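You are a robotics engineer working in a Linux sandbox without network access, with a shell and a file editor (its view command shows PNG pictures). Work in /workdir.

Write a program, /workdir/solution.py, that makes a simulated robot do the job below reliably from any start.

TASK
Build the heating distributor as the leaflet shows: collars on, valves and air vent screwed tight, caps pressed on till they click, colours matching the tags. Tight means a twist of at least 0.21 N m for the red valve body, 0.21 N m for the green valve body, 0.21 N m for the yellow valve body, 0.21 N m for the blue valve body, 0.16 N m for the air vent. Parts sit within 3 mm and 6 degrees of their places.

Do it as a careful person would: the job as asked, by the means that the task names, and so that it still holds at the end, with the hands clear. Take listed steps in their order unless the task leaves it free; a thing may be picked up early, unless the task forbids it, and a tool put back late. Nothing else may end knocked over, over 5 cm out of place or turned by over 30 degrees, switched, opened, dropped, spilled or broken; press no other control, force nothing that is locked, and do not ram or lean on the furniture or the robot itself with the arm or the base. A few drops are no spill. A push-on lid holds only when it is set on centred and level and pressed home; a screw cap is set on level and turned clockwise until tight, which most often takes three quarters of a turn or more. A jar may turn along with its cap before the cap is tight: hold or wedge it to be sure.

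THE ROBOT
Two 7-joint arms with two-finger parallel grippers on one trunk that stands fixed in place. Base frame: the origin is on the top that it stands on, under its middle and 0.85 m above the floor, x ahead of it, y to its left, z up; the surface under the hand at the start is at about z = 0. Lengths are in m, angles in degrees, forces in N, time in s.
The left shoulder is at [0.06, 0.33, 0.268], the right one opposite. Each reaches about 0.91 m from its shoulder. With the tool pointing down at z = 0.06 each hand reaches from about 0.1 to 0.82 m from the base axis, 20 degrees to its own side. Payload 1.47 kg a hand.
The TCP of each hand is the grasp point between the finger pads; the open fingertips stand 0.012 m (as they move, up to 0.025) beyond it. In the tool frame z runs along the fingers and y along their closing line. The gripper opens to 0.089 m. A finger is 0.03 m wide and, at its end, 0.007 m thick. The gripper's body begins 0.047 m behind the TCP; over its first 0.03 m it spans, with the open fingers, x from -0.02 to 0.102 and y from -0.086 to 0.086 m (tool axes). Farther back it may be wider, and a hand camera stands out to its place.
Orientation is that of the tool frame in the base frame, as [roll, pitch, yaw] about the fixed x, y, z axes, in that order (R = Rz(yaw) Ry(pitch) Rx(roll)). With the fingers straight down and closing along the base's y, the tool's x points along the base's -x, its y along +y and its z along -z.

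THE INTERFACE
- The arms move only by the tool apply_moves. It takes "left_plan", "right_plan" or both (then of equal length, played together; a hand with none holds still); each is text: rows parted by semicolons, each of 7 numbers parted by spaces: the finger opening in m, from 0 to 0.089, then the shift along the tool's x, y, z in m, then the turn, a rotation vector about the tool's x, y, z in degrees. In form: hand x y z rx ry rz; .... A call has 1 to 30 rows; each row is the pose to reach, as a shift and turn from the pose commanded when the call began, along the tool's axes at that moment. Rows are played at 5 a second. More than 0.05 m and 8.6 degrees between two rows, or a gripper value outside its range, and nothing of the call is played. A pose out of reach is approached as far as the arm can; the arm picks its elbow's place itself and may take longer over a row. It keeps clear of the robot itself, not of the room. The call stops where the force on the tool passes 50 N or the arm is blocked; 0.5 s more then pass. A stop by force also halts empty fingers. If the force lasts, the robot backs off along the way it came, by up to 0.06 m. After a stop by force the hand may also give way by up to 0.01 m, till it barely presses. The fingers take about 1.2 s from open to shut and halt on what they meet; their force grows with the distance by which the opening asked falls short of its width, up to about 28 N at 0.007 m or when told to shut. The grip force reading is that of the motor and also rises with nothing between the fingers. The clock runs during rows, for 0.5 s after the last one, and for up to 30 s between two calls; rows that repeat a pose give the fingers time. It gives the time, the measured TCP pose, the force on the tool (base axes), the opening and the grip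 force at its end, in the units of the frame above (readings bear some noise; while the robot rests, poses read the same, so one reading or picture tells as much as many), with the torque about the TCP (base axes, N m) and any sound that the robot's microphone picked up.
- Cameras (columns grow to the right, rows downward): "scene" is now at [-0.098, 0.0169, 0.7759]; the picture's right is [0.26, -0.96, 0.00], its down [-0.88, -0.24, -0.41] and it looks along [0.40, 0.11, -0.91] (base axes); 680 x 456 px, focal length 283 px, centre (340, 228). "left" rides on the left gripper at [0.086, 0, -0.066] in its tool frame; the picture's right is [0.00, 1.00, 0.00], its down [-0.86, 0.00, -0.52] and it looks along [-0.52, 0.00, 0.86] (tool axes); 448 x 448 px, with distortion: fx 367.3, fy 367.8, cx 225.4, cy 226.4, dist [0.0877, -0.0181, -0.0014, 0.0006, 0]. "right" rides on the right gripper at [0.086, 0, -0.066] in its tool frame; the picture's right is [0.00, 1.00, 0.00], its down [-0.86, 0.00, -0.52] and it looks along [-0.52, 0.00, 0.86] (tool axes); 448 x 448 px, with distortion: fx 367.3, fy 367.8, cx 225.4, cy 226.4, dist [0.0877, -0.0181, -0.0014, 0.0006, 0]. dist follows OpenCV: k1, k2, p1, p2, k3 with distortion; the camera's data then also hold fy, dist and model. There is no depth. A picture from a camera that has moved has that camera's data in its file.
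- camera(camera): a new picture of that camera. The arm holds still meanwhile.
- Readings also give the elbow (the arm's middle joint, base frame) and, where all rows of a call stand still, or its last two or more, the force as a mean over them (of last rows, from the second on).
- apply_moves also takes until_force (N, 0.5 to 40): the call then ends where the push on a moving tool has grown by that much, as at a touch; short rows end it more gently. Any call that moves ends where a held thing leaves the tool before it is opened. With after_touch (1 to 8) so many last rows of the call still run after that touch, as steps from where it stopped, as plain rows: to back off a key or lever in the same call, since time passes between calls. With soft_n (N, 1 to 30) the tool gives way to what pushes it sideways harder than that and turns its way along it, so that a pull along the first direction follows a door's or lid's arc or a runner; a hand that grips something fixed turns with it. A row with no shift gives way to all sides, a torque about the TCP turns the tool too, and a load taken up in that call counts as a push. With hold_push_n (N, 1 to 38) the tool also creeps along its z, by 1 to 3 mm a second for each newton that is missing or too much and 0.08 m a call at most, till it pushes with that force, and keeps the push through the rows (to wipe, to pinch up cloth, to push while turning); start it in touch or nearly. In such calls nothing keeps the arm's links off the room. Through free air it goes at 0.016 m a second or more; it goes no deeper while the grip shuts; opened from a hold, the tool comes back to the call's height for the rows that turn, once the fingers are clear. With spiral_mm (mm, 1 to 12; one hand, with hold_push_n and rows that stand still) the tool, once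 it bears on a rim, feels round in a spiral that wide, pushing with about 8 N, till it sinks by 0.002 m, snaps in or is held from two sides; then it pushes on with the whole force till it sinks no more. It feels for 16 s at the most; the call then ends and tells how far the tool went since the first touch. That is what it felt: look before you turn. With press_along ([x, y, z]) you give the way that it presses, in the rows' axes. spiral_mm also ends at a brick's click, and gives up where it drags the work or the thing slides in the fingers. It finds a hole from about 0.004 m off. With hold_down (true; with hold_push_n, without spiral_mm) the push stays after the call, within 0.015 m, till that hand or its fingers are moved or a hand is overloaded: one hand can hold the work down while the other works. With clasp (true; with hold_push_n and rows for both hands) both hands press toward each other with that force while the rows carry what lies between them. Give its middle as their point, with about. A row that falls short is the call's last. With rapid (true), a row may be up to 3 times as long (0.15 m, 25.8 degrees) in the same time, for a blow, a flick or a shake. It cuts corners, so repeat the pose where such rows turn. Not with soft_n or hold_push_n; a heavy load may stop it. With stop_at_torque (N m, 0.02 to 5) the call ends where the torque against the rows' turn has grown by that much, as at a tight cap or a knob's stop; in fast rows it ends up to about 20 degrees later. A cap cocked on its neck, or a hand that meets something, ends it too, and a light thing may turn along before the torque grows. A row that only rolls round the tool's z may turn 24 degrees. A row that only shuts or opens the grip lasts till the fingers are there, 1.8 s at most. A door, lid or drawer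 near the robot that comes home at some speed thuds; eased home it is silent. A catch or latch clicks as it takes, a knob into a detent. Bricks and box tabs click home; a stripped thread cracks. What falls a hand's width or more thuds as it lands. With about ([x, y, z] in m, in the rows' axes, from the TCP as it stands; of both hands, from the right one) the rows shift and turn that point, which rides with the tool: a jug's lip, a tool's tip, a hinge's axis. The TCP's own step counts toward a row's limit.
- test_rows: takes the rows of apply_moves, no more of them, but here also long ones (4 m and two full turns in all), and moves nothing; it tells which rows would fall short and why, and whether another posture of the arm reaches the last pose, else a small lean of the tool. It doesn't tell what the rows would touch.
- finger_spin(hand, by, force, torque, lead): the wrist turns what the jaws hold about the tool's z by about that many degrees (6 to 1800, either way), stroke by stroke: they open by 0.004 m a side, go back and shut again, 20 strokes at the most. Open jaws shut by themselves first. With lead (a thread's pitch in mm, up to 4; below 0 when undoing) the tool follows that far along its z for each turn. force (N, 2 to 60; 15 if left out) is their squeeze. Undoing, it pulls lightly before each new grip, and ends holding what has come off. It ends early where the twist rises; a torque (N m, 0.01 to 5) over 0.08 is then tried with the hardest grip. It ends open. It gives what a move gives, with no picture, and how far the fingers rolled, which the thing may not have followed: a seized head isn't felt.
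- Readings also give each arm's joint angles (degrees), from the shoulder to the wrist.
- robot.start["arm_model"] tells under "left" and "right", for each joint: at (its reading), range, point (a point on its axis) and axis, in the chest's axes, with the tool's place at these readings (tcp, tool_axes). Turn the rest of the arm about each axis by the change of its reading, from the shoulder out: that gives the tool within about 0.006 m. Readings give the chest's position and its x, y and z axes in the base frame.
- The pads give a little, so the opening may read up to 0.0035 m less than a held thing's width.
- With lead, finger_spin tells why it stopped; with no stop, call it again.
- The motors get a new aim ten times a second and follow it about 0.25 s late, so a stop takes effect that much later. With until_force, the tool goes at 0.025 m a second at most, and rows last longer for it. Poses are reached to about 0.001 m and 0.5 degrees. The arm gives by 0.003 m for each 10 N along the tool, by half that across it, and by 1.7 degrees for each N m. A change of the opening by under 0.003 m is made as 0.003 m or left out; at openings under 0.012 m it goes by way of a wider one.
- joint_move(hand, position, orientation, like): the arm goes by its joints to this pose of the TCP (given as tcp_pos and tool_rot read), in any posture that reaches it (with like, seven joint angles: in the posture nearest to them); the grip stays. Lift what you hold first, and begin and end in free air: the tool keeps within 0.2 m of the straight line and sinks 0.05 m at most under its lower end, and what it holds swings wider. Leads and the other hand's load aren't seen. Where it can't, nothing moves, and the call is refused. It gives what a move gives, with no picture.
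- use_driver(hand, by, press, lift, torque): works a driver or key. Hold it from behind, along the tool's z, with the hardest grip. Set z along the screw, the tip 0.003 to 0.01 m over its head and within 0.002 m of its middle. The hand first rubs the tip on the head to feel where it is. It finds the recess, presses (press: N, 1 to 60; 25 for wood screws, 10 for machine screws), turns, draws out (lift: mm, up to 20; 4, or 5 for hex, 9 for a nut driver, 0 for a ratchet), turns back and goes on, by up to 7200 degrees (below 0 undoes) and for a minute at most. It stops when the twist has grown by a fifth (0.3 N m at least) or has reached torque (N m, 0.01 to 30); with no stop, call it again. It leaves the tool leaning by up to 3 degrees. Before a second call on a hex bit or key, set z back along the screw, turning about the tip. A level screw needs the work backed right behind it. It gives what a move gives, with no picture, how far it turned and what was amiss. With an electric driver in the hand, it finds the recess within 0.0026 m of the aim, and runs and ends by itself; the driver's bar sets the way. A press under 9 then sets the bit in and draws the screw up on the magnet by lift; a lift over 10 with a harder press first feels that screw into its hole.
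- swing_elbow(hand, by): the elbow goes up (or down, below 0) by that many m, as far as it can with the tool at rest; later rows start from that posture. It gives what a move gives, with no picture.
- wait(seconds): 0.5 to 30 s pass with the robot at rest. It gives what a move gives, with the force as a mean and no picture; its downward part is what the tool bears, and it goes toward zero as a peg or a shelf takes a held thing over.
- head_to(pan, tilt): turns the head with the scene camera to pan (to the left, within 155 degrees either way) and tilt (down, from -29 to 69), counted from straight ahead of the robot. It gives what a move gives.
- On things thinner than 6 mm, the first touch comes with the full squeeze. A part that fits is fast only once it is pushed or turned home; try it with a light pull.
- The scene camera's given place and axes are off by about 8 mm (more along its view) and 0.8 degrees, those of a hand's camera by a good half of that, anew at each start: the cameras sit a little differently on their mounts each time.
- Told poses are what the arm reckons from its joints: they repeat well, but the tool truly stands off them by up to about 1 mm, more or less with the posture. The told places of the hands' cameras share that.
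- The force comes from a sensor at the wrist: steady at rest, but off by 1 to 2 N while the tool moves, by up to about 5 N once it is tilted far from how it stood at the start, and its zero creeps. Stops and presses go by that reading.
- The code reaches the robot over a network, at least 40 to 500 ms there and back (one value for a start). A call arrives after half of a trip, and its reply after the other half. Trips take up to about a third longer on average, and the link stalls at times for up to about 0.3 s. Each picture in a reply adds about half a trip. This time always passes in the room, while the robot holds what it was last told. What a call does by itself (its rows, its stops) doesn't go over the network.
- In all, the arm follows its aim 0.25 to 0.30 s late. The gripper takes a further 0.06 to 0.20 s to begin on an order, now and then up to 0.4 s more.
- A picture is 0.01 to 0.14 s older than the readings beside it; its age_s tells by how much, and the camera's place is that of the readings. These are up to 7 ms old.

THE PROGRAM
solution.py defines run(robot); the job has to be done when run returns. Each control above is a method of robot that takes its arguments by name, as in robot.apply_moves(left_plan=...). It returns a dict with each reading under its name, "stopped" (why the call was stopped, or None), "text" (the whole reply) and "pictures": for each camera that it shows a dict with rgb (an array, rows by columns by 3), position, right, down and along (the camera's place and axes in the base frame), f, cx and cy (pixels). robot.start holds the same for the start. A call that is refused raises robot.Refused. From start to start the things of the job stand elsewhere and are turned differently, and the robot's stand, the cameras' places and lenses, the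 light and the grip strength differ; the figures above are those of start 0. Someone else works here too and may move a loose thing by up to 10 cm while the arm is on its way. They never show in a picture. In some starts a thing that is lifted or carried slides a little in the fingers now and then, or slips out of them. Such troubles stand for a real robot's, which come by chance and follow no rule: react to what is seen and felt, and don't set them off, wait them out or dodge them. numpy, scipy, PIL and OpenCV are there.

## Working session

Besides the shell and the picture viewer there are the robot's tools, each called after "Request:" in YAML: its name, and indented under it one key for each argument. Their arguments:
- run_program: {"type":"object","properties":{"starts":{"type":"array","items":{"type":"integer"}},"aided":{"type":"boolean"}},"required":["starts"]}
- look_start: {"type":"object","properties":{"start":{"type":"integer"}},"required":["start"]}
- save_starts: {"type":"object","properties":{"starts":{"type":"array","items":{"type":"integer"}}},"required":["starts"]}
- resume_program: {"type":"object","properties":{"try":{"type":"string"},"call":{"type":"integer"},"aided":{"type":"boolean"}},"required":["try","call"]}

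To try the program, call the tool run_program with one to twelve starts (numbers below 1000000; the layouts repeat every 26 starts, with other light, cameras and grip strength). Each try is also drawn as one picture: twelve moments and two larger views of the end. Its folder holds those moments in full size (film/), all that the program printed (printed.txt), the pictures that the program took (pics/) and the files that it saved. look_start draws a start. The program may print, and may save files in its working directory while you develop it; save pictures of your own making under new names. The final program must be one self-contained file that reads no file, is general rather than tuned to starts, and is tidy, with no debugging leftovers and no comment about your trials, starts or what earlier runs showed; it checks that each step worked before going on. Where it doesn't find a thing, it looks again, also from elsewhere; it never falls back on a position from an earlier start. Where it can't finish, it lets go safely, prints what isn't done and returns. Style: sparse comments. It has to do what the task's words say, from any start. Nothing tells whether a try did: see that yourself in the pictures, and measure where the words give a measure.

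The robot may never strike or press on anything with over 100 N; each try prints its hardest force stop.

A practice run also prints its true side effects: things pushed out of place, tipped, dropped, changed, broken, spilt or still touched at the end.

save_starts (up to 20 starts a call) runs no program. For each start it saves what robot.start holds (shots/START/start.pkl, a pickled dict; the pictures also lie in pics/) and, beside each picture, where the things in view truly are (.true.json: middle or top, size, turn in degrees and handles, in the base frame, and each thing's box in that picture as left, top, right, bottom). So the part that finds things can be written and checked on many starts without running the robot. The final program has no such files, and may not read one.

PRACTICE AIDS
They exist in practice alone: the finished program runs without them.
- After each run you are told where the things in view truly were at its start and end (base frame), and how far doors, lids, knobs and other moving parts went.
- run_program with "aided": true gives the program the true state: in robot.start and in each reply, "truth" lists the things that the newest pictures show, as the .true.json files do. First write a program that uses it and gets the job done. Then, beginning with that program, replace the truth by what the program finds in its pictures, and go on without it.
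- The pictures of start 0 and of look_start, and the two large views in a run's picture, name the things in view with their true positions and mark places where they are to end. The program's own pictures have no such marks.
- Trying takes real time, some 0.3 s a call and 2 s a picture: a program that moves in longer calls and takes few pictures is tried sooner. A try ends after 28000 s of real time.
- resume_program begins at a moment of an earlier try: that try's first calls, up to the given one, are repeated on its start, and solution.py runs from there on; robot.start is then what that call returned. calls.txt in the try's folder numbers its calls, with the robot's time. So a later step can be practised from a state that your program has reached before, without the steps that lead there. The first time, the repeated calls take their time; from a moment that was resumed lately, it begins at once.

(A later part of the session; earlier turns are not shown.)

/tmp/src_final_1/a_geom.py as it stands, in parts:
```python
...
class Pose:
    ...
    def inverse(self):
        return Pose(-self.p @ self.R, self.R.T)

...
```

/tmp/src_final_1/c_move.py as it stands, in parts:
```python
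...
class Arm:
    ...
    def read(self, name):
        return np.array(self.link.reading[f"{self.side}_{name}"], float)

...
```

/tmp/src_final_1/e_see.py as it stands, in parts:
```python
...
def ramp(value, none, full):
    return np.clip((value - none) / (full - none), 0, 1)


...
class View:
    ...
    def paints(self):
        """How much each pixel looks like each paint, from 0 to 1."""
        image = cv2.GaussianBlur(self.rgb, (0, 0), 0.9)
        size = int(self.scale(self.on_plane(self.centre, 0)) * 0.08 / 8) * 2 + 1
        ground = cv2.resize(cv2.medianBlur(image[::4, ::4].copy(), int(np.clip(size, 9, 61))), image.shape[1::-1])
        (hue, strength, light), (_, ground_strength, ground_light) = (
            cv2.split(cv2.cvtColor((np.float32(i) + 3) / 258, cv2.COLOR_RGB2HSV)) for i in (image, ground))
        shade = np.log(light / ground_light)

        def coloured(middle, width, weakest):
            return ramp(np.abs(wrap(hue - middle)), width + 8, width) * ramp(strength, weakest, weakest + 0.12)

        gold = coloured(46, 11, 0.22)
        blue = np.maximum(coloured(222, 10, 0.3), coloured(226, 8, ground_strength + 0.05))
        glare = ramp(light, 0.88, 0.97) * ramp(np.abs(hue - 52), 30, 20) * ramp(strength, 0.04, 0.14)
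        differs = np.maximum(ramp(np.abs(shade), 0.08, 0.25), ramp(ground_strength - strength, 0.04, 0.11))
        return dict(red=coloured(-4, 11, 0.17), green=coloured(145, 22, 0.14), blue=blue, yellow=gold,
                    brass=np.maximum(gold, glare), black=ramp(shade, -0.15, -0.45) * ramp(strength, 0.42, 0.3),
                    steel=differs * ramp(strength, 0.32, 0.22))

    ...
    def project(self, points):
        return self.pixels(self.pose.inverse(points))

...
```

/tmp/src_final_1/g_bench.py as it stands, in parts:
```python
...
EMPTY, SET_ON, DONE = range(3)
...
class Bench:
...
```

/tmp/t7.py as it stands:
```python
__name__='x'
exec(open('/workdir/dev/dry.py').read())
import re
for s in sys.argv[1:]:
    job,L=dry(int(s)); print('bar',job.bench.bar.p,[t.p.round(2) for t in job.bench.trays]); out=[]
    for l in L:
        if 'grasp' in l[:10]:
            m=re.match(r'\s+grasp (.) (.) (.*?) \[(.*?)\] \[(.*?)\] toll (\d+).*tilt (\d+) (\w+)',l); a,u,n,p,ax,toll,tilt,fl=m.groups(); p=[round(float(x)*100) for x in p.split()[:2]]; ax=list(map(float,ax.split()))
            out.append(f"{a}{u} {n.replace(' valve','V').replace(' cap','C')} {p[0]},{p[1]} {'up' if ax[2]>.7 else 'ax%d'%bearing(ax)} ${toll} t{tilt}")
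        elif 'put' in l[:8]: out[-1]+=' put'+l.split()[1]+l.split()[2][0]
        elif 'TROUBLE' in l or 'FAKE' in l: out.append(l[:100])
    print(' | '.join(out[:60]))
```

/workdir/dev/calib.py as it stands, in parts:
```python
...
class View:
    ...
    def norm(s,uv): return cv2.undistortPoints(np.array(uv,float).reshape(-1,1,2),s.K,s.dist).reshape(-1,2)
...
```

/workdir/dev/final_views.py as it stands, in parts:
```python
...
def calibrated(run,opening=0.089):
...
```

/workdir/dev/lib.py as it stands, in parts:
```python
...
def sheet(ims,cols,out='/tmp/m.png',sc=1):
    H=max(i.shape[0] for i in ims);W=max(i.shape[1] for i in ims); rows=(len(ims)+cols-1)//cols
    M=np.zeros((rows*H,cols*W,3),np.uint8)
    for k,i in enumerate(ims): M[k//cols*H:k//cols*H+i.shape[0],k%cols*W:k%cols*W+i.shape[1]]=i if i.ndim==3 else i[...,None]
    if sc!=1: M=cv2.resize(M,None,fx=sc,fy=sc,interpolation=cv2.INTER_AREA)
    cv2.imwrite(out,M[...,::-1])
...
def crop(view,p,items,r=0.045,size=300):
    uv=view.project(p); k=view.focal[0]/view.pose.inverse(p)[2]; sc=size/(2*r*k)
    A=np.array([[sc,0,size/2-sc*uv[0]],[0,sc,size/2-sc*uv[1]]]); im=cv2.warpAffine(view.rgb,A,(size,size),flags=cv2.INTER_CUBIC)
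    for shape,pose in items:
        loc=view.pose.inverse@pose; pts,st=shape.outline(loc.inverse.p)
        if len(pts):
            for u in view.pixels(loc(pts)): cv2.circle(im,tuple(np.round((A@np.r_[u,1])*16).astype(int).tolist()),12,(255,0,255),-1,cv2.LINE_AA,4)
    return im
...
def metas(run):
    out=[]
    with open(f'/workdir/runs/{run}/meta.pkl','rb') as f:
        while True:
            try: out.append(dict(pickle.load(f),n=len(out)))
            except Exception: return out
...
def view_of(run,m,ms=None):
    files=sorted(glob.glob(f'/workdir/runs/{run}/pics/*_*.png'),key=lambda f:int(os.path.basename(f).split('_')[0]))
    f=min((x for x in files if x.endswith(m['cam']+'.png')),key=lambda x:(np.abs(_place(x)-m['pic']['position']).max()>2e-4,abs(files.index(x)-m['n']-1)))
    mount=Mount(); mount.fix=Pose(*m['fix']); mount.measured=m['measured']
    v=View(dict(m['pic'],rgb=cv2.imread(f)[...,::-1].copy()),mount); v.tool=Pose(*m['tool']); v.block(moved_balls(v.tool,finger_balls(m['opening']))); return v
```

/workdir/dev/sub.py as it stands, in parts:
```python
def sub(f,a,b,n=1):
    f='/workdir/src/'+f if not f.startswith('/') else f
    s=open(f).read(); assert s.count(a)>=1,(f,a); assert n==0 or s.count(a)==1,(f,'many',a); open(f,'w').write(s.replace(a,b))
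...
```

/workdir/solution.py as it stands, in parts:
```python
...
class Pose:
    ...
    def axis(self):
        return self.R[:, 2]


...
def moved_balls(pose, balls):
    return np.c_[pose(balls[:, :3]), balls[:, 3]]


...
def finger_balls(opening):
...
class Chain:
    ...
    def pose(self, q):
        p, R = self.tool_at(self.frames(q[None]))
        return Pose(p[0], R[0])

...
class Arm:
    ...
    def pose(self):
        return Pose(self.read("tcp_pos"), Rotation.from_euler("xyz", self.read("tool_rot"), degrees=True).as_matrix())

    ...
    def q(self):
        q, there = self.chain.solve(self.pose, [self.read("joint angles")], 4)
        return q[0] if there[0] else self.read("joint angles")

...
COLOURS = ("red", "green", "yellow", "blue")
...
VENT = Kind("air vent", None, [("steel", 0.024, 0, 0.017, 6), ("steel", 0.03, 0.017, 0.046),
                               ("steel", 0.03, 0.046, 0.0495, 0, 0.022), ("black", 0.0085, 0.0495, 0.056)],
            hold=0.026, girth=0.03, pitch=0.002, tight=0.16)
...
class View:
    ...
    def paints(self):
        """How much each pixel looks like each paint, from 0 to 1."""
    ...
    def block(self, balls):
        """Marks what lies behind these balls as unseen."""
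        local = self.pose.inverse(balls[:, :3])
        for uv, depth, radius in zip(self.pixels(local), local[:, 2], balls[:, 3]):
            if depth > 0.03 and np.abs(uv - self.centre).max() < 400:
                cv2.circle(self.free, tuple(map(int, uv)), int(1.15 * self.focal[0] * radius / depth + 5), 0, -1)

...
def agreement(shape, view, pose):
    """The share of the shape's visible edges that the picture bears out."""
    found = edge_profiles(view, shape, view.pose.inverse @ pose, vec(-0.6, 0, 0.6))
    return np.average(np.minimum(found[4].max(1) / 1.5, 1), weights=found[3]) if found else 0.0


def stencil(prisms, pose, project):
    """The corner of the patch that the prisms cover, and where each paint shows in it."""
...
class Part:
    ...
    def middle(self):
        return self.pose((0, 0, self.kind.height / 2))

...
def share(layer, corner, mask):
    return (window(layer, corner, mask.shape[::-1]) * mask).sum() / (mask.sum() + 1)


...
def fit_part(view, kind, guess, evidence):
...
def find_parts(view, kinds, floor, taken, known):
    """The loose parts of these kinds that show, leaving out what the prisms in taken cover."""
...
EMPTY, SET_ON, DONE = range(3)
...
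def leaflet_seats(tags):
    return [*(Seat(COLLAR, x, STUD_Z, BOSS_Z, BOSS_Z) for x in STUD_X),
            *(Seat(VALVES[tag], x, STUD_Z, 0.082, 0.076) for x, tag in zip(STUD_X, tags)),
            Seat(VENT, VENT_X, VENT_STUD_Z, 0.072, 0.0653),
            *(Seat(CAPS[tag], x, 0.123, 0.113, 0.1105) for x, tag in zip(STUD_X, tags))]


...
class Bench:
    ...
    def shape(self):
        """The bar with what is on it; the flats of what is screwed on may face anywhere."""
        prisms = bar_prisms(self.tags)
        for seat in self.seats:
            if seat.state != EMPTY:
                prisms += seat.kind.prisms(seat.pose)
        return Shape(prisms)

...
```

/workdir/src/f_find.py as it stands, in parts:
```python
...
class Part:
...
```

View /tmp/m.png

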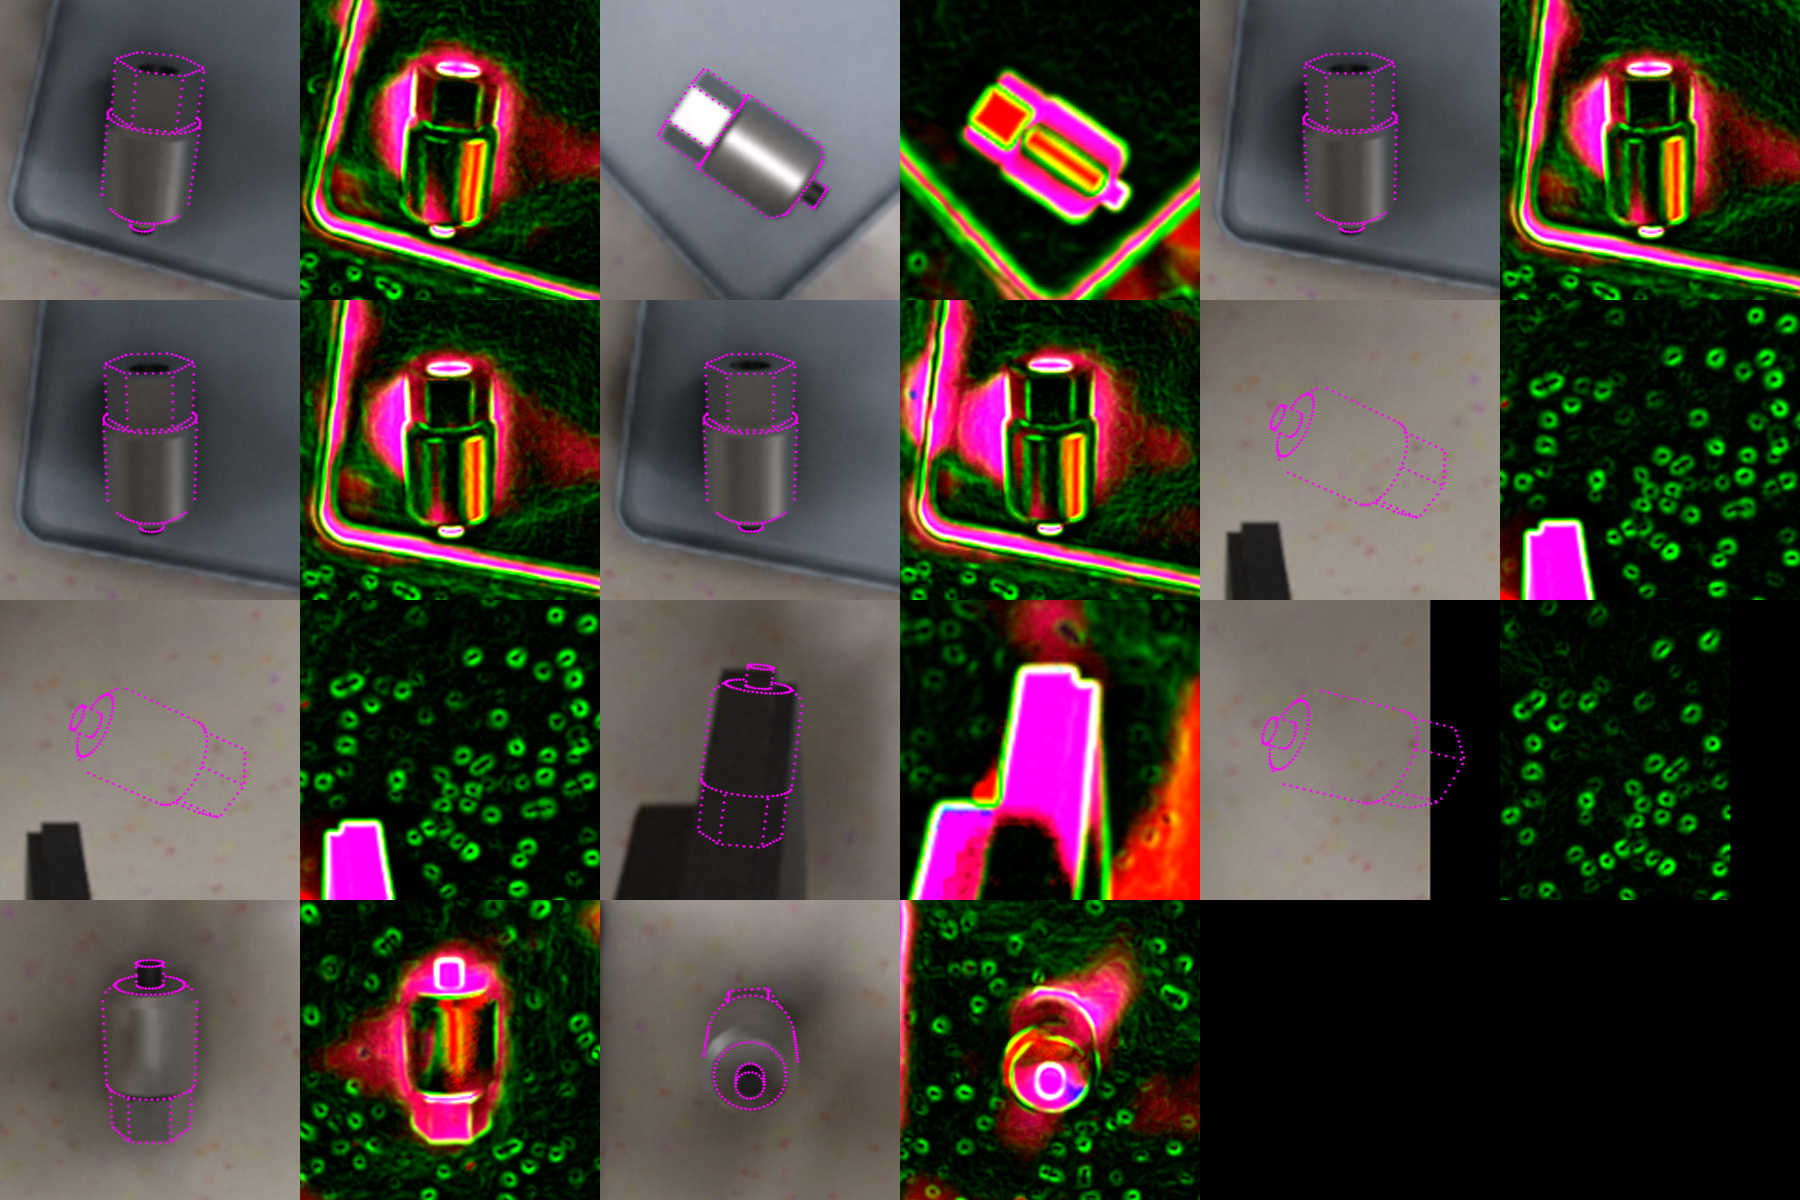

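```bash
cd /workdir; cat dev/t_find5.py; cat dev/fake.py; cat dev/mkresume.py; cat build.py; cat /tmp/xd.py
```

```text
exec(open('/workdir/dev/lib.py').read())
GT=pickle.load(open('/workdir/dev/gt.pkl','rb')); S=Shape(bar_prisms(COLOURS)); KINDS=[COLLAR,VENT,*VALVES.values(),*CAPS.values()]; K={k.name:k for k in KINDS}
rows=[]; ims=[]
for r in RUNS[int(sys.argv[1])::2]:
    V,M=load(r,True); sw=[v for v in V if v.tag=='sweep']; b=true_bar(V); trays=[p for q,p in find_trays(sw)[:2]]
    floor=lambda p: TRAY_FLOOR if any((np.abs(t.inverse(p)[:2])<TRAY_HALF).all() for t in trays) else 0
    G=[Part(K[n],Pose(p,R)) for n,p,R,s in GT[r]['parts']]; t0=time.time()
    ymin=min(t.p[1] for t in trays)-0.155
    for v in V:
        if v.cam=='scene' or not v.mount.measured: continue
        F=find_parts(v,KINDS,floor,[b(p.corners) for p in S.solid],[]); F=[f for f in F if f.middle[1]>ymin]
        same=lambda f,g:g.kind is f.kind and np.linalg.norm(g.middle-f.middle)<0.006 and angle_between(g.pose.axis,f.pose.axis)<15
        for f in F:
            if r=='011_start11' and f.kind.name=='yellow valve': continue
            ok=any(same(f,g) for g in G); rows.append((f.kind.sort,ok,f.merit))
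            if not ok: print('FALSE',r,V.index(v),f.kind.name,f.middle.round(3),round(f.merit,2)); ims.append(crop(v,f.middle,[(f.kind.shape,f.pose)],size=200))
        for g in G:
            c,m=stencil(g.kind.shape.solid,g.pose,v.project) if np.abs(v.project(g.middle)-224).max()<230 else (None,None)
            if m is None or v.pose.inverse(g.middle)[2]>0.52 or (r=='011_start11' and g.kind.name=='yellow valve'): continue
            if share(np.float32(v.free),c,sum(m.values()))>0.97 and not any(same(f,g) for f in F):
                print('MISS',r,V.index(v),g.kind.name); ims.append(crop(v,g.middle,[],size=200))
for s in ('collar','valve','cap','air vent'):
    m=np.array([x[2] for x in rows if x[0]==s and x[1]]); print(s,len(m),np.percentile(m,(0,10,50,100)).round(2))
if ims: sheet(ims,6,f'/tmp/m{sys.argv[1]}.png')
exec(open('/workdir/dev/lib.py').read())
LOG=sys.stdout
class FakeRobot:
    class Refused(Exception): pass
    def __init__(self,start):
        self.start=pickle.load(open(f'/workdir/shots/{start}/start.pkl','rb')); self.r=dict(self.start); self.r['text']=''; self.r['stopped']=None
        self.ch={s:Chain(self.start['arm_model'][s],np.array(self.start['chest position'])) for s in ('left','right')}; self.n=0
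    def put(self,side,q,opening=None):
        p=self.ch[side].pose(np.array(q,float)); self.r=dict(self.r)
        self.r.update({f'{side}_joint angles':list(q),f'{side}_tcp_pos':p.p,f'{side}_tool_rot':Rotation.from_matrix(p.R).as_euler('xyz',degrees=True)})
        if opening is not None: self.r[f'{side}_opening']=opening
        self.n+=1
        return self.r
    def joint_move(self,hand,position,orientation,like): return self.put(hand,like)
    def apply_moves(self,left_plan=None,right_plan=None,**k):
        side='left' if left_plan else 'right'; ch=self.ch[side]; q=np.array(self.r[f'{side}_joint angles'],float); p0=ch.pose(q)
        for row in (left_plan or right_plan).split(';'):
            x=vec(*map(float,row.split())); qq,ok=ch.solve(p0@nudge(x[1:]),[q]); q=qq[0]
        if not ok[0]:
            aim=p0@nudge(x[1:]); seeds=q+np.random.default_rng(0).normal(size=(30,7))*8; qq,ok=ch.solve(aim,seeds)
            if ok.any(): q=min(qq[ok],key=lambda z:np.abs(z-q).max()); ok=[True]
        if not ok[0]: print('FAKE: out of reach',[f.f_code.co_name for f in map(sys._getframe,range(3,7))],q.round(),p0.p.round(3),x[1:].round(3),file=LOG); print('FAKE')
        return self.put(side,q,max(x[0],self.minw))
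    minw=0.03
def job_at(run,call):
    s=int(run.split('start')[1])%26
    m=[m for m in metas(run) if m['call']<=call][-1]; r=FakeRobot(s); job=Job(r); b=job.bench
    for a in job.arms: job.link.reading=r.put(a.side,m['q'][a.side],m['opening']); a.mount.measured=True
    b.bar=Pose(*m['bar']); b.trays=[Pose(*t) for t in m['trays']]
    b.tags=[n.split()[0] for n,*_ in m['seats'][4:8]]; b.seats=leaflet_seats(b.tags)
    for s_,(n,x,z,st) in zip(b.seats,m['seats']): s_.z,s_.state=z,st
    b.parts=[Part(K[n],Pose(*p),me) for n,p,me in m['parts']]
    job.busy={a for a in job.arms if a.side==m['cam']}
    return job,r,m
"""mkresume.py RUN CALL [extra files]: dev build that carries on from that call with the state logged there"""
import sys,pickle,base64,subprocess,glob,os
run,call=sys.argv[1],int(sys.argv[2]); M=[]
with open(f'/workdir/runs/{run}/meta.pkl','rb') as f:
    while True:
        try: M.append(pickle.load(f))
        except Exception: break
before=[m for m in M if m['call']<=call]; after=[m for m in M if m['call']>call]
m=dict(before[-1]); m['seats']=after[0]['seats'] if after else m['seats']; m.pop('truth')
m['mounts']={x['cam']:(x['fix'],x['measured']) for x in M if x['call']<=max(call,60)}
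m['model']=pickle.load(open(f"/workdir/shots/{int(run.split('start')[1])%26}/start.pkl",'rb'))['arm_model']
open('/tmp/xr.py','w').write(f'''
import base64
_M=pickle.loads(base64.b64decode({base64.b64encode(pickle.dumps(m))!r}))
_li=Link.__init__
def _li2(self,robot):
    robot.start.setdefault("arm_model",_M["model"]); _li(self,robot)
Link.__init__=_li2
def _stock(job):
    m,b=_M,job.bench; K={{k.name:k for k in (COLLAR,VENT,*VALVES.values(),*CAPS.values())}}
    for a in job.arms:
        fix,a.mount.measured=m["mounts"][a.side]; a.mount.fix=Pose(*fix); a.opening=a.width
    b.bar=Pose(*m["bar"]); b.trays=[Pose(*t) for t in m["trays"]]; b.tags=[n.split()[0] for n,*_ in m["seats"][4:8]]; b.seats=leaflet_seats(b.tags)
    for s,(n,x,z,st) in zip(b.seats,m["seats"]): s.z,s.state=z,st
    b.parts=[Part(K[n],Pose(*p),me) for n,p,me in m["parts"]]; job.lost=b.bar.p; job.busy={{a for a in job.arms if a.side==m["cam"]}}
Job.take_stock=_stock
''')
subprocess.run(['python3','/workdir/build.py','dev','/tmp/xr.py',*sys.argv[3:]])
"""build.py final | dev [extra files]"""
import sys, glob
text = "\n\n".join(open(f).read().strip("\n") + "\n" for f in sorted(glob.glob("/workdir/src/*.py")))
if sys.argv[1] == "final":
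    text = "".join(l for l in text.splitlines(True) if not l.rstrip().endswith("#dbg"))
else:
    text += open("/workdir/dev/prelude.py").read() + "".join(open(f).read() for f in sys.argv[2:])
compile(text, "solution.py", "exec")
open("/workdir/solution.py", "w").write(text)
print(text.count("\n"), "lines")
_n=[0]
def STOP_AT_TROUBLE(t):
    _n[0]+=1
    return _n[0]>=DROP['troubles']
DROP=dict(times=2,troubles=24,seed=3,until=None); _cnt={}; _rng=[None]
_travel=Arm.travel
def _travel2(self,ways,solids):
    _rng[0]=_rng[0] or np.random.default_rng(DROP['seed'])
    if self.held and ways and sys._getframe(1).f_code.co_name=='mount':
        key=sum(s.state==DONE for s in JOB[0].bench.seats)
        if DROP['until'] and key>=DROP['until']: raise Impasse('test over')
        if _cnt.get(key,0)<DROP['times']:
            route=self.route(ways[0].posture,solids,40)
            if route:
                _cnt[key]=_cnt.get(key,0)+1
                q=self.q+_rng[0].uniform(0.15,0.95)*(route[0]-self.q); self.swing(self.chain.pose(q),q)
                d=_rng[0].normal(size=2)*0.008; p=self.pose(self.held.middle); w=self.width
                self.play([(0,*d,0,0,0,0),(w+0.004,*(2*d),0,0,0,0),(w+0.004,*(3*d),0,0,0,0),(w+0.004,*(4*d),0,0,0,0),(w+0.004,*(5*d),0,0,0,0)]); self.grip(0)
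                print('DROP',self.held.kind.name,p.round(3),'call',CALLS[0],file=LOG)
                raise Trouble('dropped')
    return _travel(self,ways,solids)
Arm.travel=_travel2
```

```bash
cd /workdir; export OMP_NUM_THREADS=1 OPENBLAS_NUM_THREADS=1; sed -e "s/KINDS=\[COLLAR,VENT,\*VALVES.values(),\*CAPS.values()\]; K={k.name:k for k in KINDS}/KINDS=[VENT]/" -e "s/for n,p,R,s in GT\[r\]\['parts'\]\]/for n,p,R,s in GT[r]['parts'] if n=='air vent']/" -e "s/RUNS\[int(sys.argv\[1\])::2\]/RUNS/" -e "s/('collar','valve','cap','air vent')/('air vent',)/" dev/t_find5.py > /tmp/t7.py; time python3 /tmp/t7.py 0 | tail -50; cp -r src /tmp/src_before_hue
python3 - <<'EOF'
exec(open('/workdir/dev/sub.py').read())
sub('e_see.py','(hue, strength, light), (_, ground_strength, ground_light) = (','(hue, strength, light), (ground_hue, ground_strength, ground_light) = (')
sub('e_see.py','''        differs = np.maximum(ramp(np.abs(shade), 0.08, 0.25), ramp(ground_strength - strength, 0.04, 0.11))
''','''        paler = ground_strength - strength * np.cos(np.radians(hue - ground_hue))
        differs = np.maximum(ramp(np.abs(shade), 0.08, 0.25), ramp(paler, 0.04, 0.11))
''')
EOF
time python3 /tmp/t7.py 1 | tail -50
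```

```text
FALSE 010_start13 2 air vent [0.218 0.667 0.032] 0.03
FALSE 011_start2 2 air vent [0.223 0.315 0.032] 0.18
FALSE 011_start2 2 air vent [0.243 0.239 0.032] 0.06
FALSE 011_start2 3 air vent [0.244 0.222 0.032] 0.11
FALSE 011_start2 3 air vent [0.334 0.168 0.032] 0.03
FALSE 011_start2 3 air vent [0.203 0.069 0.032] -0.04
FALSE 011_start3 2 air vent [0.28  0.543 0.019] 0.05
FALSE 011_start3 2 air vent [0.209 0.53  0.032] 0.01
FALSE 011_start3 3 air vent [0.255 0.447 0.032] 0.13
FALSE 011_start3 3 air vent [0.276 0.298 0.032] 0.06
FALSE 011_start3 3 air vent [0.209 0.51  0.032] 0.05
FALSE 011_start3 3 air vent [0.235 0.357 0.032] 0.0
FALSE 011_start3 9 air vent [0.409 0.017 0.015] 0.0
FALSE 011_start3 10 air vent [0.407 0.102 0.015] 0.0
FALSE 011_start3 15 air vent [0.408 0.016 0.015] 0.02
FALSE 011_start5 2 air vent [0.232 0.51  0.032] -0.01
FALSE 011_start5 3 air vent [0.255 0.312 0.032] 0.15
FALSE 011_start5 3 air vent [0.254 0.44  0.032] 0.11
FALSE 011_start5 3 air vent [0.285 0.359 0.032] 0.09
FALSE 011_start5 3 air vent [0.231 0.492 0.032] -0.02
FALSE 011_start5 13 air vent [0.245 0.274 0.019] 0.04
FALSE 011_start7 2 air vent [0.245 0.5   0.032] 0.03
FALSE 011_start7 2 air vent [0.264 0.548 0.015] -0.1
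FALSE 011_start7 3 air vent [0.25  0.305 0.032] 0.22
FALSE 011_start7 3 air vent [0.255 0.431 0.032] 0.07
FALSE 011_start7 3 air vent [0.244 0.469 0.019] 0.03
FALSE 011_start7 3 air vent [0.251 0.368 0.032] -0.05
FALSE 011_start9 3 air vent [0.251 0.31  0.032] 0.15
FALSE 011_start9 3 air vent [0.217 0.446 0.032] 0.03
FALSE 011_start9 4 air vent [0.28  0.209 0.032] -0.03
FALSE 011_start9 13 air vent [0.294 0.192 0.015] -0.04
FALSE 011_start11 3 air vent [0.259 0.298 0.032] 0.18
FALSE 011_start11 3 air vent [0.269 0.427 0.032] 0.14
FALSE 011_start11 3 air vent [0.257 0.343 0.032] 0.03
FALSE 011_start11 3 air vent [0.225 0.19  0.019] -0.02
FALSE 011_start11 4 air vent [0.257 0.323 0.019] -0.02
FALSE 011_start11 4 air vent [0.229 0.191 0.032] -0.06
FALSE 011_start11 16 air vent [ 0.308 -0.204  0.015] -0.01
FALSE 011_start16 2 air vent [0.248 0.537 0.032] 0.05
FALSE 011_start16 3 air vent [0.248 0.521 0.032] 0.07
FALSE 011_start16 3 air vent [0.212 0.332 0.032] 0.04
FALSE 011_start16 3 air vent [0.228 0.382 0.032] -0.03
FALSE 011_start16 3 air vent [0.22  0.471 0.032] -0.08
FALSE 011_start16 4 air vent [ 0.255 -0.128  0.019] 0.1
FALSE 011_start20 3 air vent [0.226 0.31  0.032] 0.16
FALSE 011_start20 3 air vent [0.276 0.265 0.032] 0.12
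FALSE 011_start20 4 air vent [0.245 0.103 0.032] 0.16
FALSE 011_start20 4 air vent [0.225 0.171 0.032] 0.05
FALSE 011_start20 4 air vent [0.275 0.249 0.032] -0.03
air vent 13 [0.22 0.27 0.46 0.67]
FALSE 011_start2 3 air vent [0.244 0.222 0.032] 0.11
FALSE 011_start2 3 air vent [0.334 0.168 0.032] 0.03
FALSE 011_start2 3 air vent [0.203 0.069 0.032] -0.04
FALSE 011_start3 2 air vent [0.28  0.543 0.019] 0.05
FALSE 011_start3 2 air vent [0.209 0.53  0.032] 0.01
FALSE 011_start3 3 air vent [0.255 0.447 0.032] 0.13
FALSE 011_start3 3 air vent [0.276 0.298 0.032] 0.06
FALSE 011_start3 3 air vent [0.209 0.51  0.032] 0.05
FALSE 011_start3 3 air vent [0.235 0.357 0.032] 0.0
FALSE 011_start3 4 air vent [ 0.026 -0.036  0.015] -0.03
FALSE 011_start3 8 air vent [ 0.335 -0.165  0.015] -0.06
FALSE 011_start3 9 air vent [0.409 0.018 0.015] -0.03
FALSE 011_start3 10 air vent [0.407 0.102 0.015] 0.0
FALSE 011_start3 15 air vent [0.408 0.016 0.015] 0.02
FALSE 011_start5 2 air vent [0.232 0.51  0.032] -0.01
FALSE 011_start5 3 air vent [0.255 0.312 0.032] 0.15
FALSE 011_start5 3 air vent [0.254 0.44  0.032] 0.11
FALSE 011_start5 3 air vent [0.285 0.359 0.032] 0.09
FALSE 011_start5 3 air vent [0.231 0.492 0.032] -0.02
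FALSE 011_start5 13 air vent [0.245 0.274 0.019] 0.04
FALSE 011_start7 2 air vent [0.245 0.5   0.032] 0.04
FALSE 011_start7 3 air vent [0.25  0.305 0.032] 0.22
FALSE 011_start7 3 air vent [0.255 0.431 0.032] 0.07
FALSE 011_start7 3 air vent [0.244 0.469 0.019] 0.03
FALSE 011_start7 3 air vent [0.251 0.368 0.032] -0.05
FALSE 011_start9 3 air vent [0.251 0.31  0.032] 0.15
FALSE 011_start9 3 air vent [0.217 0.446 0.032] 0.02
FALSE 011_start9 4 air vent [0.28  0.209 0.032] -0.03
FALSE 011_start9 13 air vent [0.294 0.193 0.015] -0.03
FALSE 011_start11 3 air vent [0.259 0.298 0.032] 0.18
FALSE 011_start11 3 air vent [0.269 0.427 0.032] 0.14
FALSE 011_start11 3 air vent [0.257 0.343 0.032] 0.03
FALSE 011_start11 3 air vent [0.225 0.19  0.019] -0.02
FALSE 011_start11 4 air vent [0.257 0.323 0.019] -0.02
FALSE 011_start11 4 air vent [0.229 0.191 0.032] -0.06
FALSE 011_start11 12 air vent [0.243 0.175 0.019] -0.08
FALSE 011_start11 13 air vent [0.239 0.167 0.019] -0.06
FALSE 011_start11 16 air vent [ 0.308 -0.204  0.015] -0.01
FALSE 011_start16 2 air vent [0.248 0.537 0.032] 0.04
FALSE 011_start16 3 air vent [0.248 0.521 0.032] 0.07
FALSE 011_start16 3 air vent [0.212 0.332 0.032] 0.04
FALSE 011_start16 3 air vent [0.228 0.382 0.032] -0.03
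FALSE 011_start16 3 air vent [0.22  0.472 0.032] -0.08
FALSE 011_start16 4 air vent [ 0.255 -0.128  0.019] 0.1
FALSE 011_start20 3 air vent [0.226 0.31  0.032] 0.16
FALSE 011_start20 3 air vent [0.276 0.265 0.032] 0.12
FALSE 011_start20 4 air vent [0.245 0.103 0.032] 0.16
FALSE 011_start20 4 air vent [0.225 0.171 0.032] 0.06
FALSE 011_start20 4 air vent [0.275 0.249 0.032] -0.03
air vent 13 [0.23 0.26 0.48 0.67]
real	2m21.430s
user	2m20.320s
sys	0m0.360s

real	2m34.614s
user	2m33.484s
sys	0m0.404s
```

```bash
cd /workdir; diff -r src /tmp/src_final_1; cmp solution.py /tmp/final_1.py && echo "solution.py is final_1"; export OMP_NUM_THREADS=1 OPENBLAS_NUM_THREADS=1
cat > /tmp/t6.py <<'EOF'
exec(open('/workdir/dev/final_views.py').read())
V,M,b=calibrated('034_start803106',0.089)
N={v.n:v for v in V}; ims=[]
for n in (516,517,519,521,524,526): N[n].free[3:-3,3:-3]=1; N[n].block(moved_balls(N[n].tool,finger_balls(0.014)))
b.seats=leaflet_seats(COLOURS)
for s in b.seats[:8]: s.state,s.z=DONE,s.home
cov=[b.bar(p.corners) for p in b.shape.solid if p.corners[:,2].max()>0.005]
def ev(view):
    visible=np.float32(cv2.erode(view.free,np.ones((5,5))))
    return {paint:(2*l-1)*visible for paint,l in view.paints.items()}|{"open":visible}
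for ref,ns in ((482,(480,482,484,485,489)),(526,(516,517,519,521,526)),(506,(506,)),(545,(545,))):
    P=max(find_parts(N[ref],[VENT],b.floor,cov,[]),key=lambda p:p.merit); print('ref',ref,P.middle.round(3),P.pose.axis.round(2),round(P.merit,2))
    for n in ns:
        v=N[n]; e=ev(v); p=fit_part(v,VENT,P.pose,e)
        corner,masks=stencil(VENT.shape.solid,p.pose,v.project)
        f=lambda L:[(round(float(q.merit),2),(1e3*(q.middle-P.middle)).round().tolist()) for q in L]
        print(n,round(p.merit,2),(1e3*(p.middle-P.middle)).round(1),'edge',round(agreement(VENT.shape,v,p.pose),2),'tip',round(agreement(VENT.tip,v,p.pose),2),{k:round(float(share(e[k],corner,m)),2) for k,m in masks.items()},'| fresh',f(find_parts(v,[VENT],b.floor,cov,[])),'| known',f(find_parts(v,[VENT],b.floor,cov,[P])))
        ims.append(crop(v,p.middle,[(VENT.shape,p.pose)],0.05,300))
        rgb=v.rgb; v.rgb=np.uint8(np.dstack([v.paints['steel'],np.linalg.norm(v.edges,axis=2).clip(0,2)/2,v.paints['black']])*255); ims.append(crop(v,p.middle,[],0.05,300)); v.rgb=rgb
sheet(ims,6)
EOF
timeout 500 python3 /tmp/t6.py
```

```text
diff -r src/e_see.py /tmp/src_final_1/e_see.py
50c50
<         (hue, strength, light), (ground_hue, ground_strength, ground_light) = (
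---
>         (hue, strength, light), (_, ground_strength, ground_light) = (
60,61c60
<         paler = ground_strength - strength * np.cos(np.radians(hue - ground_hue))
<         differs = np.maximum(ramp(np.abs(shade), 0.08, 0.25), ramp(paler, 0.04, 0.11))
---
>         differs = np.maximum(ramp(np.abs(shade), 0.08, 0.25), ramp(ground_strength - strength, 0.04, 0.11))
diff -r src/f_find.py /tmp/src_final_1/f_find.py
28,40d27
< def support(shape, views, pose):
<     """How well the views bear out the shape at about this pose; each camera may sit off its told place."""
<     def place(x):
<         return pose @ Pose(x[:3], turn(Z, x[3]))
< 
<     scores = []
<     for view in views:
<         x = fit(shape, [view], lambda x: [view.pose.inverse @ place(x)], (0.008, 0.008, 0.008, 1.5), (6, 4, 3, 2, 1.2))
<         scores.append(agreement(shape, view, place(x)))
<     weights = [view.shows(view.project(pose(shape.points))).mean() ** 2 for view in views]
<     return np.dot(scores, weights) / max(sum(weights), 0.4)
< 
< 
106c93,94
<             best = max(best, (pose, support(shape, near, pose)), key=lambda entry: entry[1])
---
>             quality = max(agreement(shape, v, fit_flat(shape, [v], pose, (3, 2, 1.2))) for v in near)
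>             best = max(best, (pose, quality), key=lambda entry: entry[1])
131c119
<             trays.append((support(TRAY, near, pose), pose))
---
>             trays.append((np.mean([agreement(TRAY, v, pose) for v in viewing(near, pose.p) or near]), pose))
diff -r src/h_job.py /tmp/src_final_1/h_job.py
49c49
<             trays = [pose for quality, pose in find_trays(views)[:2] if quality > 0.52]
---
>             trays = [pose for quality, pose in find_trays(views)[:2] if quality > 0.58]
51c51
<             if quality > 0.54 and len(trays) == 2:
---
>             if quality > 0.45 and len(trays) == 2:
103c103
<                 if quality > 0.54:
---
>                 if quality > 0.45:
solution.py is final_1
ref 482 [ 0.215 -0.209  0.019] [-0.94 -0.34  0.  ] 0.49
480 -0.08 [0.4 0.7 0. ] edge 0.47 tip 0.45 {'black': -0.03, 'steel': 0.64} | fresh [(0.11, [-3.0, 3.0, -0.0]), (-0.09, [-215.0, -69.0, -4.0])] | known [(0.11, [-3.0, 3.0, -0.0]), (-0.09, [-215.0, -69.0, -4.0])]
482 0.49 [0.1 0.1 0. ] edge 0.67 tip 0.71 {'black': 0.85, 'steel': 0.83} | fresh [(0.49, [0.0, 0.0, 0.0])] | known [(0.49, [0.0, 0.0, 0.0])]
484 -0.11 [0.4 0.4 0. ] edge 0.47 tip 0.44 {'black': -0.03, 'steel': 0.55} | fresh [(0.1, [-3.0, 3.0, 0.0]), (-0.06, [-218.0, -69.0, -4.0])] | known [(0.1, [-3.0, 3.0, 0.0]), (-0.06, [-218.0, -69.0, -4.0])]
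485 -0.1 [0.3 0.4 0. ] edge 0.47 tip 0.41 {'black': 0.09, 'steel': 0.58} | fresh [(0.09, [-3.0, 3.0, -0.0]), (-0.09, [-218.0, -69.0, -4.0])] | known [(0.09, [-3.0, 3.0, -0.0]), (-0.09, [-218.0, -69.0, -4.0])]
489 0.12 [-0.5  0.4  0. ] edge 0.51 tip 0.65 {'black': 0.4, 'steel': 0.48} | fresh [(-0.1, [-215.0, -68.0, -4.0]), (-0.12, [1.0, 22.0, -0.0])] | known [(0.18, [-1.0, 0.0, 0.0]), (-0.1, [-215.0, -68.0, -4.0])]Traceback (most recent call last):
  File "/tmp/t6.py", line 12, in <module>
    P=max(find_parts(N[ref],[VENT],b.floor,cov,[]),key=lambda p:p.merit); print('ref',ref,P.middle.round(3),P.pose.axis.round(2),round(P.merit,2))
ValueError: max() iterable argument is empty
```

View /tmp/m.png

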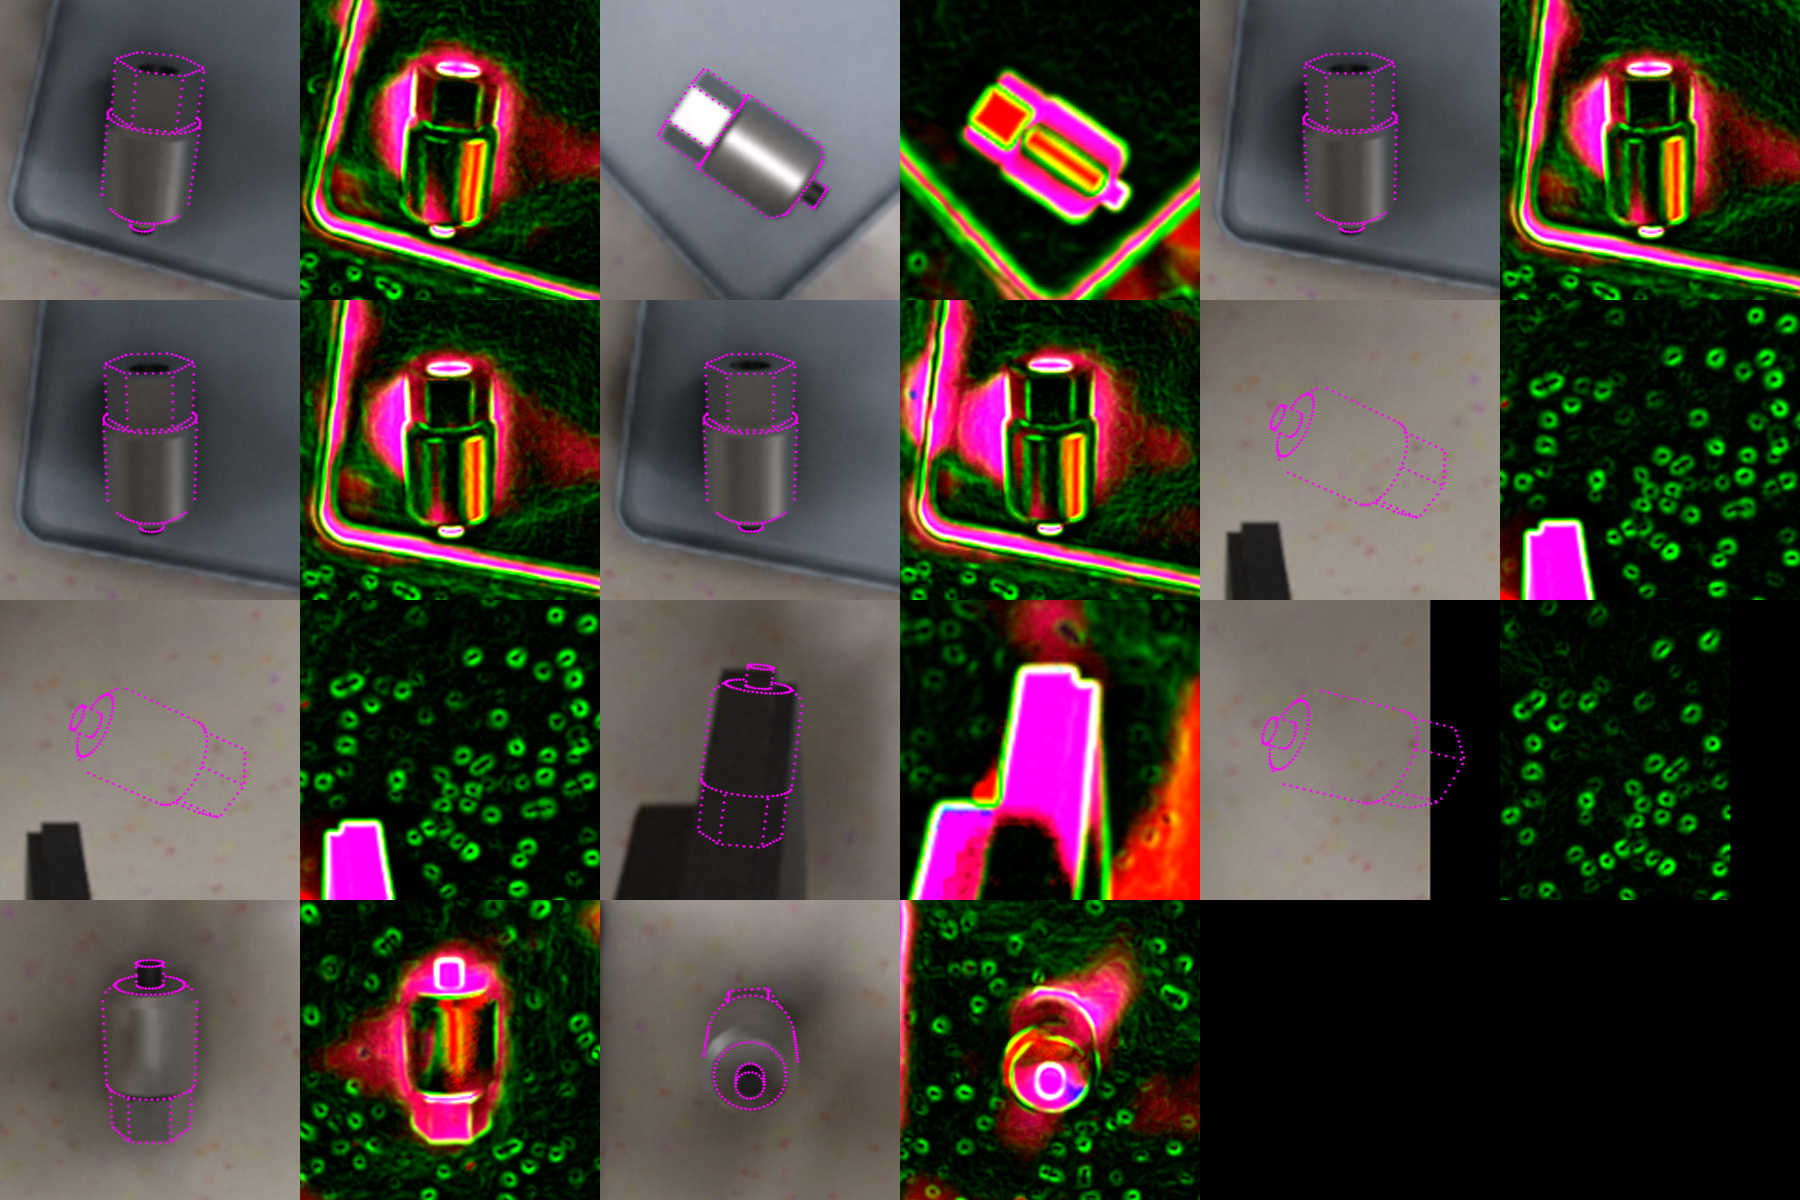

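```bash
cd /workdir; export OMP_NUM_THREADS=1 OPENBLAS_NUM_THREADS=1
cat > dev/mk_vent_set.py <<'EOF'
exec(open('/workdir/dev/final_views.py').read())
S=[]
def pack(run,n,v,P,b): return dict(run=run,n=n,rgb=v.rgb,told=(v.pose.p,v.pose.R),focal=v.focal,centre=v.centre,dist=v.dist,free=v.free,ref=P and (P.pose.p,P.pose.R),trays=[(t.p,t.R) for t in b.trays],cov=[b.bar(p.corners) for p in b.shape.solid if p.corners[:,2].max()>0.005],kinds=list(dict.fromkeys(s.kind.name for s in b.seats if s.state==EMPTY)))
for d in sorted(glob.glob('/workdir/runs/0[23]*_start*')):
    run=os.path.basename(d)
    if not os.path.exists(d+'/meta.pkl'): continue
    ms=metas(run); k=0
    for m,nxt in zip(ms,ms[1:]):
        if not m['measured'] or not m.get('seats') or len(m['seats'])<13 or m['opening']<0.001: continue
        if m['seats'][8][3]!=EMPTY or m.get('held'): continue
        c=[Part(VENT,Pose(*p),me) for src in (nxt,m) for n,p,me in src['parts'] if n=='air vent' and me>0.15]
        if not c: continue
        P=c[0]; 
        try: v=view_of(run,m)
        except Exception: continue
        if np.abs(v.project(P.middle)-v.centre).max()>200 or v.pose.inverse(P.middle)[2]<0.05 or np.linalg.norm(P.middle-v.pose.p)>0.48: continue
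        b=Bench(); b.bar=Pose(*m['bar']); b.trays=[Pose(*t) for t in m['trays']]; b.seats=leaflet_seats(COLOURS)
        for s_,(n,x,z,st) in zip(b.seats,m['seats']): s_.z,s_.state=z,st
        corner,masks=stencil(VENT.shape.solid,P.pose,v.project)
        if share(np.float32(v.free),corner,sum(masks.values()))<0.97: continue
        S.append(pack(run,m['n'],v,P,b)); k+=1
    print(run,k,end='; ',flush=True)
V,M,b=calibrated('034_start803106',0.089); N={v.n:v for v in V}
for n in (516,517,519,521,524,526): N[n].free[3:-3,3:-3]=1; N[n].block(moved_balls(N[n].tool,finger_balls(0.014)))
b.seats=leaflet_seats(COLOURS)
for s in b.seats[:8]: s.state,s.z=DONE,s.home
for ref,ns in ((482,(480,484,485,489)),(521,(516,517,519,521,526)),(506,(506,)),(545,(545,))):
    P=max(find_parts(N[ref],[VENT],b.floor,pack(0,0,N[ref],None,b)['cov'],[]),key=lambda p:p.merit); print(ref,P.middle.round(3),P.merit)
    S+=[pack('034_start803106',n,N[n],P,b) for n in ns]
pickle.dump(S,open('/workdir/dev/vent_set.pkl','wb')); print(len(S))
EOF
cat dev/prelude.py | head -60; timeout 560 python3 dev/mk_vent_set.py
```

```text
# ---- development logging
import pickle, time, sys, traceback
np.set_printoptions(legacy='1.25', suppress=True)
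LOG = open('log.txt', 'w', buffering=1); RAW = open('raw.txt', 'w', buffering=1); CALLS = [0]; META = open('meta.pkl', 'wb'); JOB = [None]
STOP_AT_TROUBLE = lambda t: False
_call = Link.call
def _logged(self, name, **a):
    CALLS[0] += 1
    side = a.get('hand') or a.get('camera') or ('left' if 'left_plan' in a else 'right')
    show = {k: (np.round(v, 3).tolist() if isinstance(v, list) else (f"{v.count(';') + 1} rows, last {v.split(';')[-1]}" if k.endswith('plan') else v)) for k, v in a.items() if k != 'like'}
    try:
        r = _call(self, name, **a)
    except Trouble as e:
        print(CALLS[0], name, show, 'REFUSED', e, file=RAW); raise
    g = self.reading
    extra = [l[:160] for l in r['text'].splitlines() if not l.startswith(('left_', 'right_', 'chest', 'head', 'clock', 'stops so far')) and 'joints allow' not in l] if name != 'camera' else ''
    print(CALLS[0], name, show, '->', 't', g['clock'], *(g[f'{side}_{k}'] for k in ('tcp_pos', 'tool_rot', 'contact_force', 'ft_torque', 'opening', 'joint angles')), extra, file=RAW)
    if 'leant' in r['text']: print('   LEANT', [l for l in r['text'].splitlines() if 'leant' in l], 'call', CALLS[0], file=LOG)
    heard = [l for l in r['text'].splitlines() if l.startswith('heard')]
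    if heard: print('   HEARD', heard, 'call', CALLS[0], file=LOG)
    if name == 'camera' and JOB[0]:
        job = JOB[0]; arm = [x for x in job.arms if x.side == side][0]; pic = {k: v for k, v in r['pictures'][side].items() if k != 'rgb'}
        P = lambda p: None if p is None else (p.p, p.R)
        pickle.dump(dict(call=CALLS[0], cam=side, pic=pic, tool=P(arm.pose), opening=arm.width, fix=P(arm.mount.fix), measured=arm.mount.measured, truth=r.get('truth'),
                         bar=P(job.bench.bar), trays=[P(t) for t in job.bench.trays], held=arm.held and (arm.held.kind.name, P(arm.held.pose)), who=sys._getframe(2).f_code.co_name,
                         seats=[(s.kind.name, s.x, s.z, s.state) for s in job.bench.seats], parts=[(p.kind.name, P(p.pose), p.merit) for p in job.bench.parts],
                         q={x.side: x.read('joint angles') for x in job.arms}), META); META.flush()
    return r
Link.call = _logged
_init = Job.__init__
def _init2(self, robot):
    _init(self, robot); JOB[0] = self
Job.__init__ = _init2
020_start28 0; 020_start38 0; 020_start39 1; 022_start26 1; 022_start46 2; 022_start54 3; 022_start64 45; 027_start26 0; 028_start27 9; 028_start31 1; 028_start33 1; 028_start40 2; 028_start42 3; 028_start51 2; 029_start26 0; 030_start29 1; 030_start30 1; 030_start32 1; 030_start34 2; 030_start35 2; 030_start36 1; 030_start37 3; 030_start41 1; 031_start37 0; 032_start43 1; 032_start44 2; 032_start45 1; 032_start47 2; 032_start48 1; 032_start49 2; 032_start50 3; 032_start90 1; 033_start48 4; 482 [ 0.215 -0.209  0.019] 0.48988710801143287Traceback (most recent call last):
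  File "/workdir/dev/mk_vent_set.py", line 28, in <module>
    P=max(find_parts(N[ref],[VENT],b.floor,pack(0,0,N[ref],None,b)['cov'],[]),key=lambda p:p.merit); print(ref,P.middle.round(3),P.merit)
ValueError: max() iterable argument is empty
```

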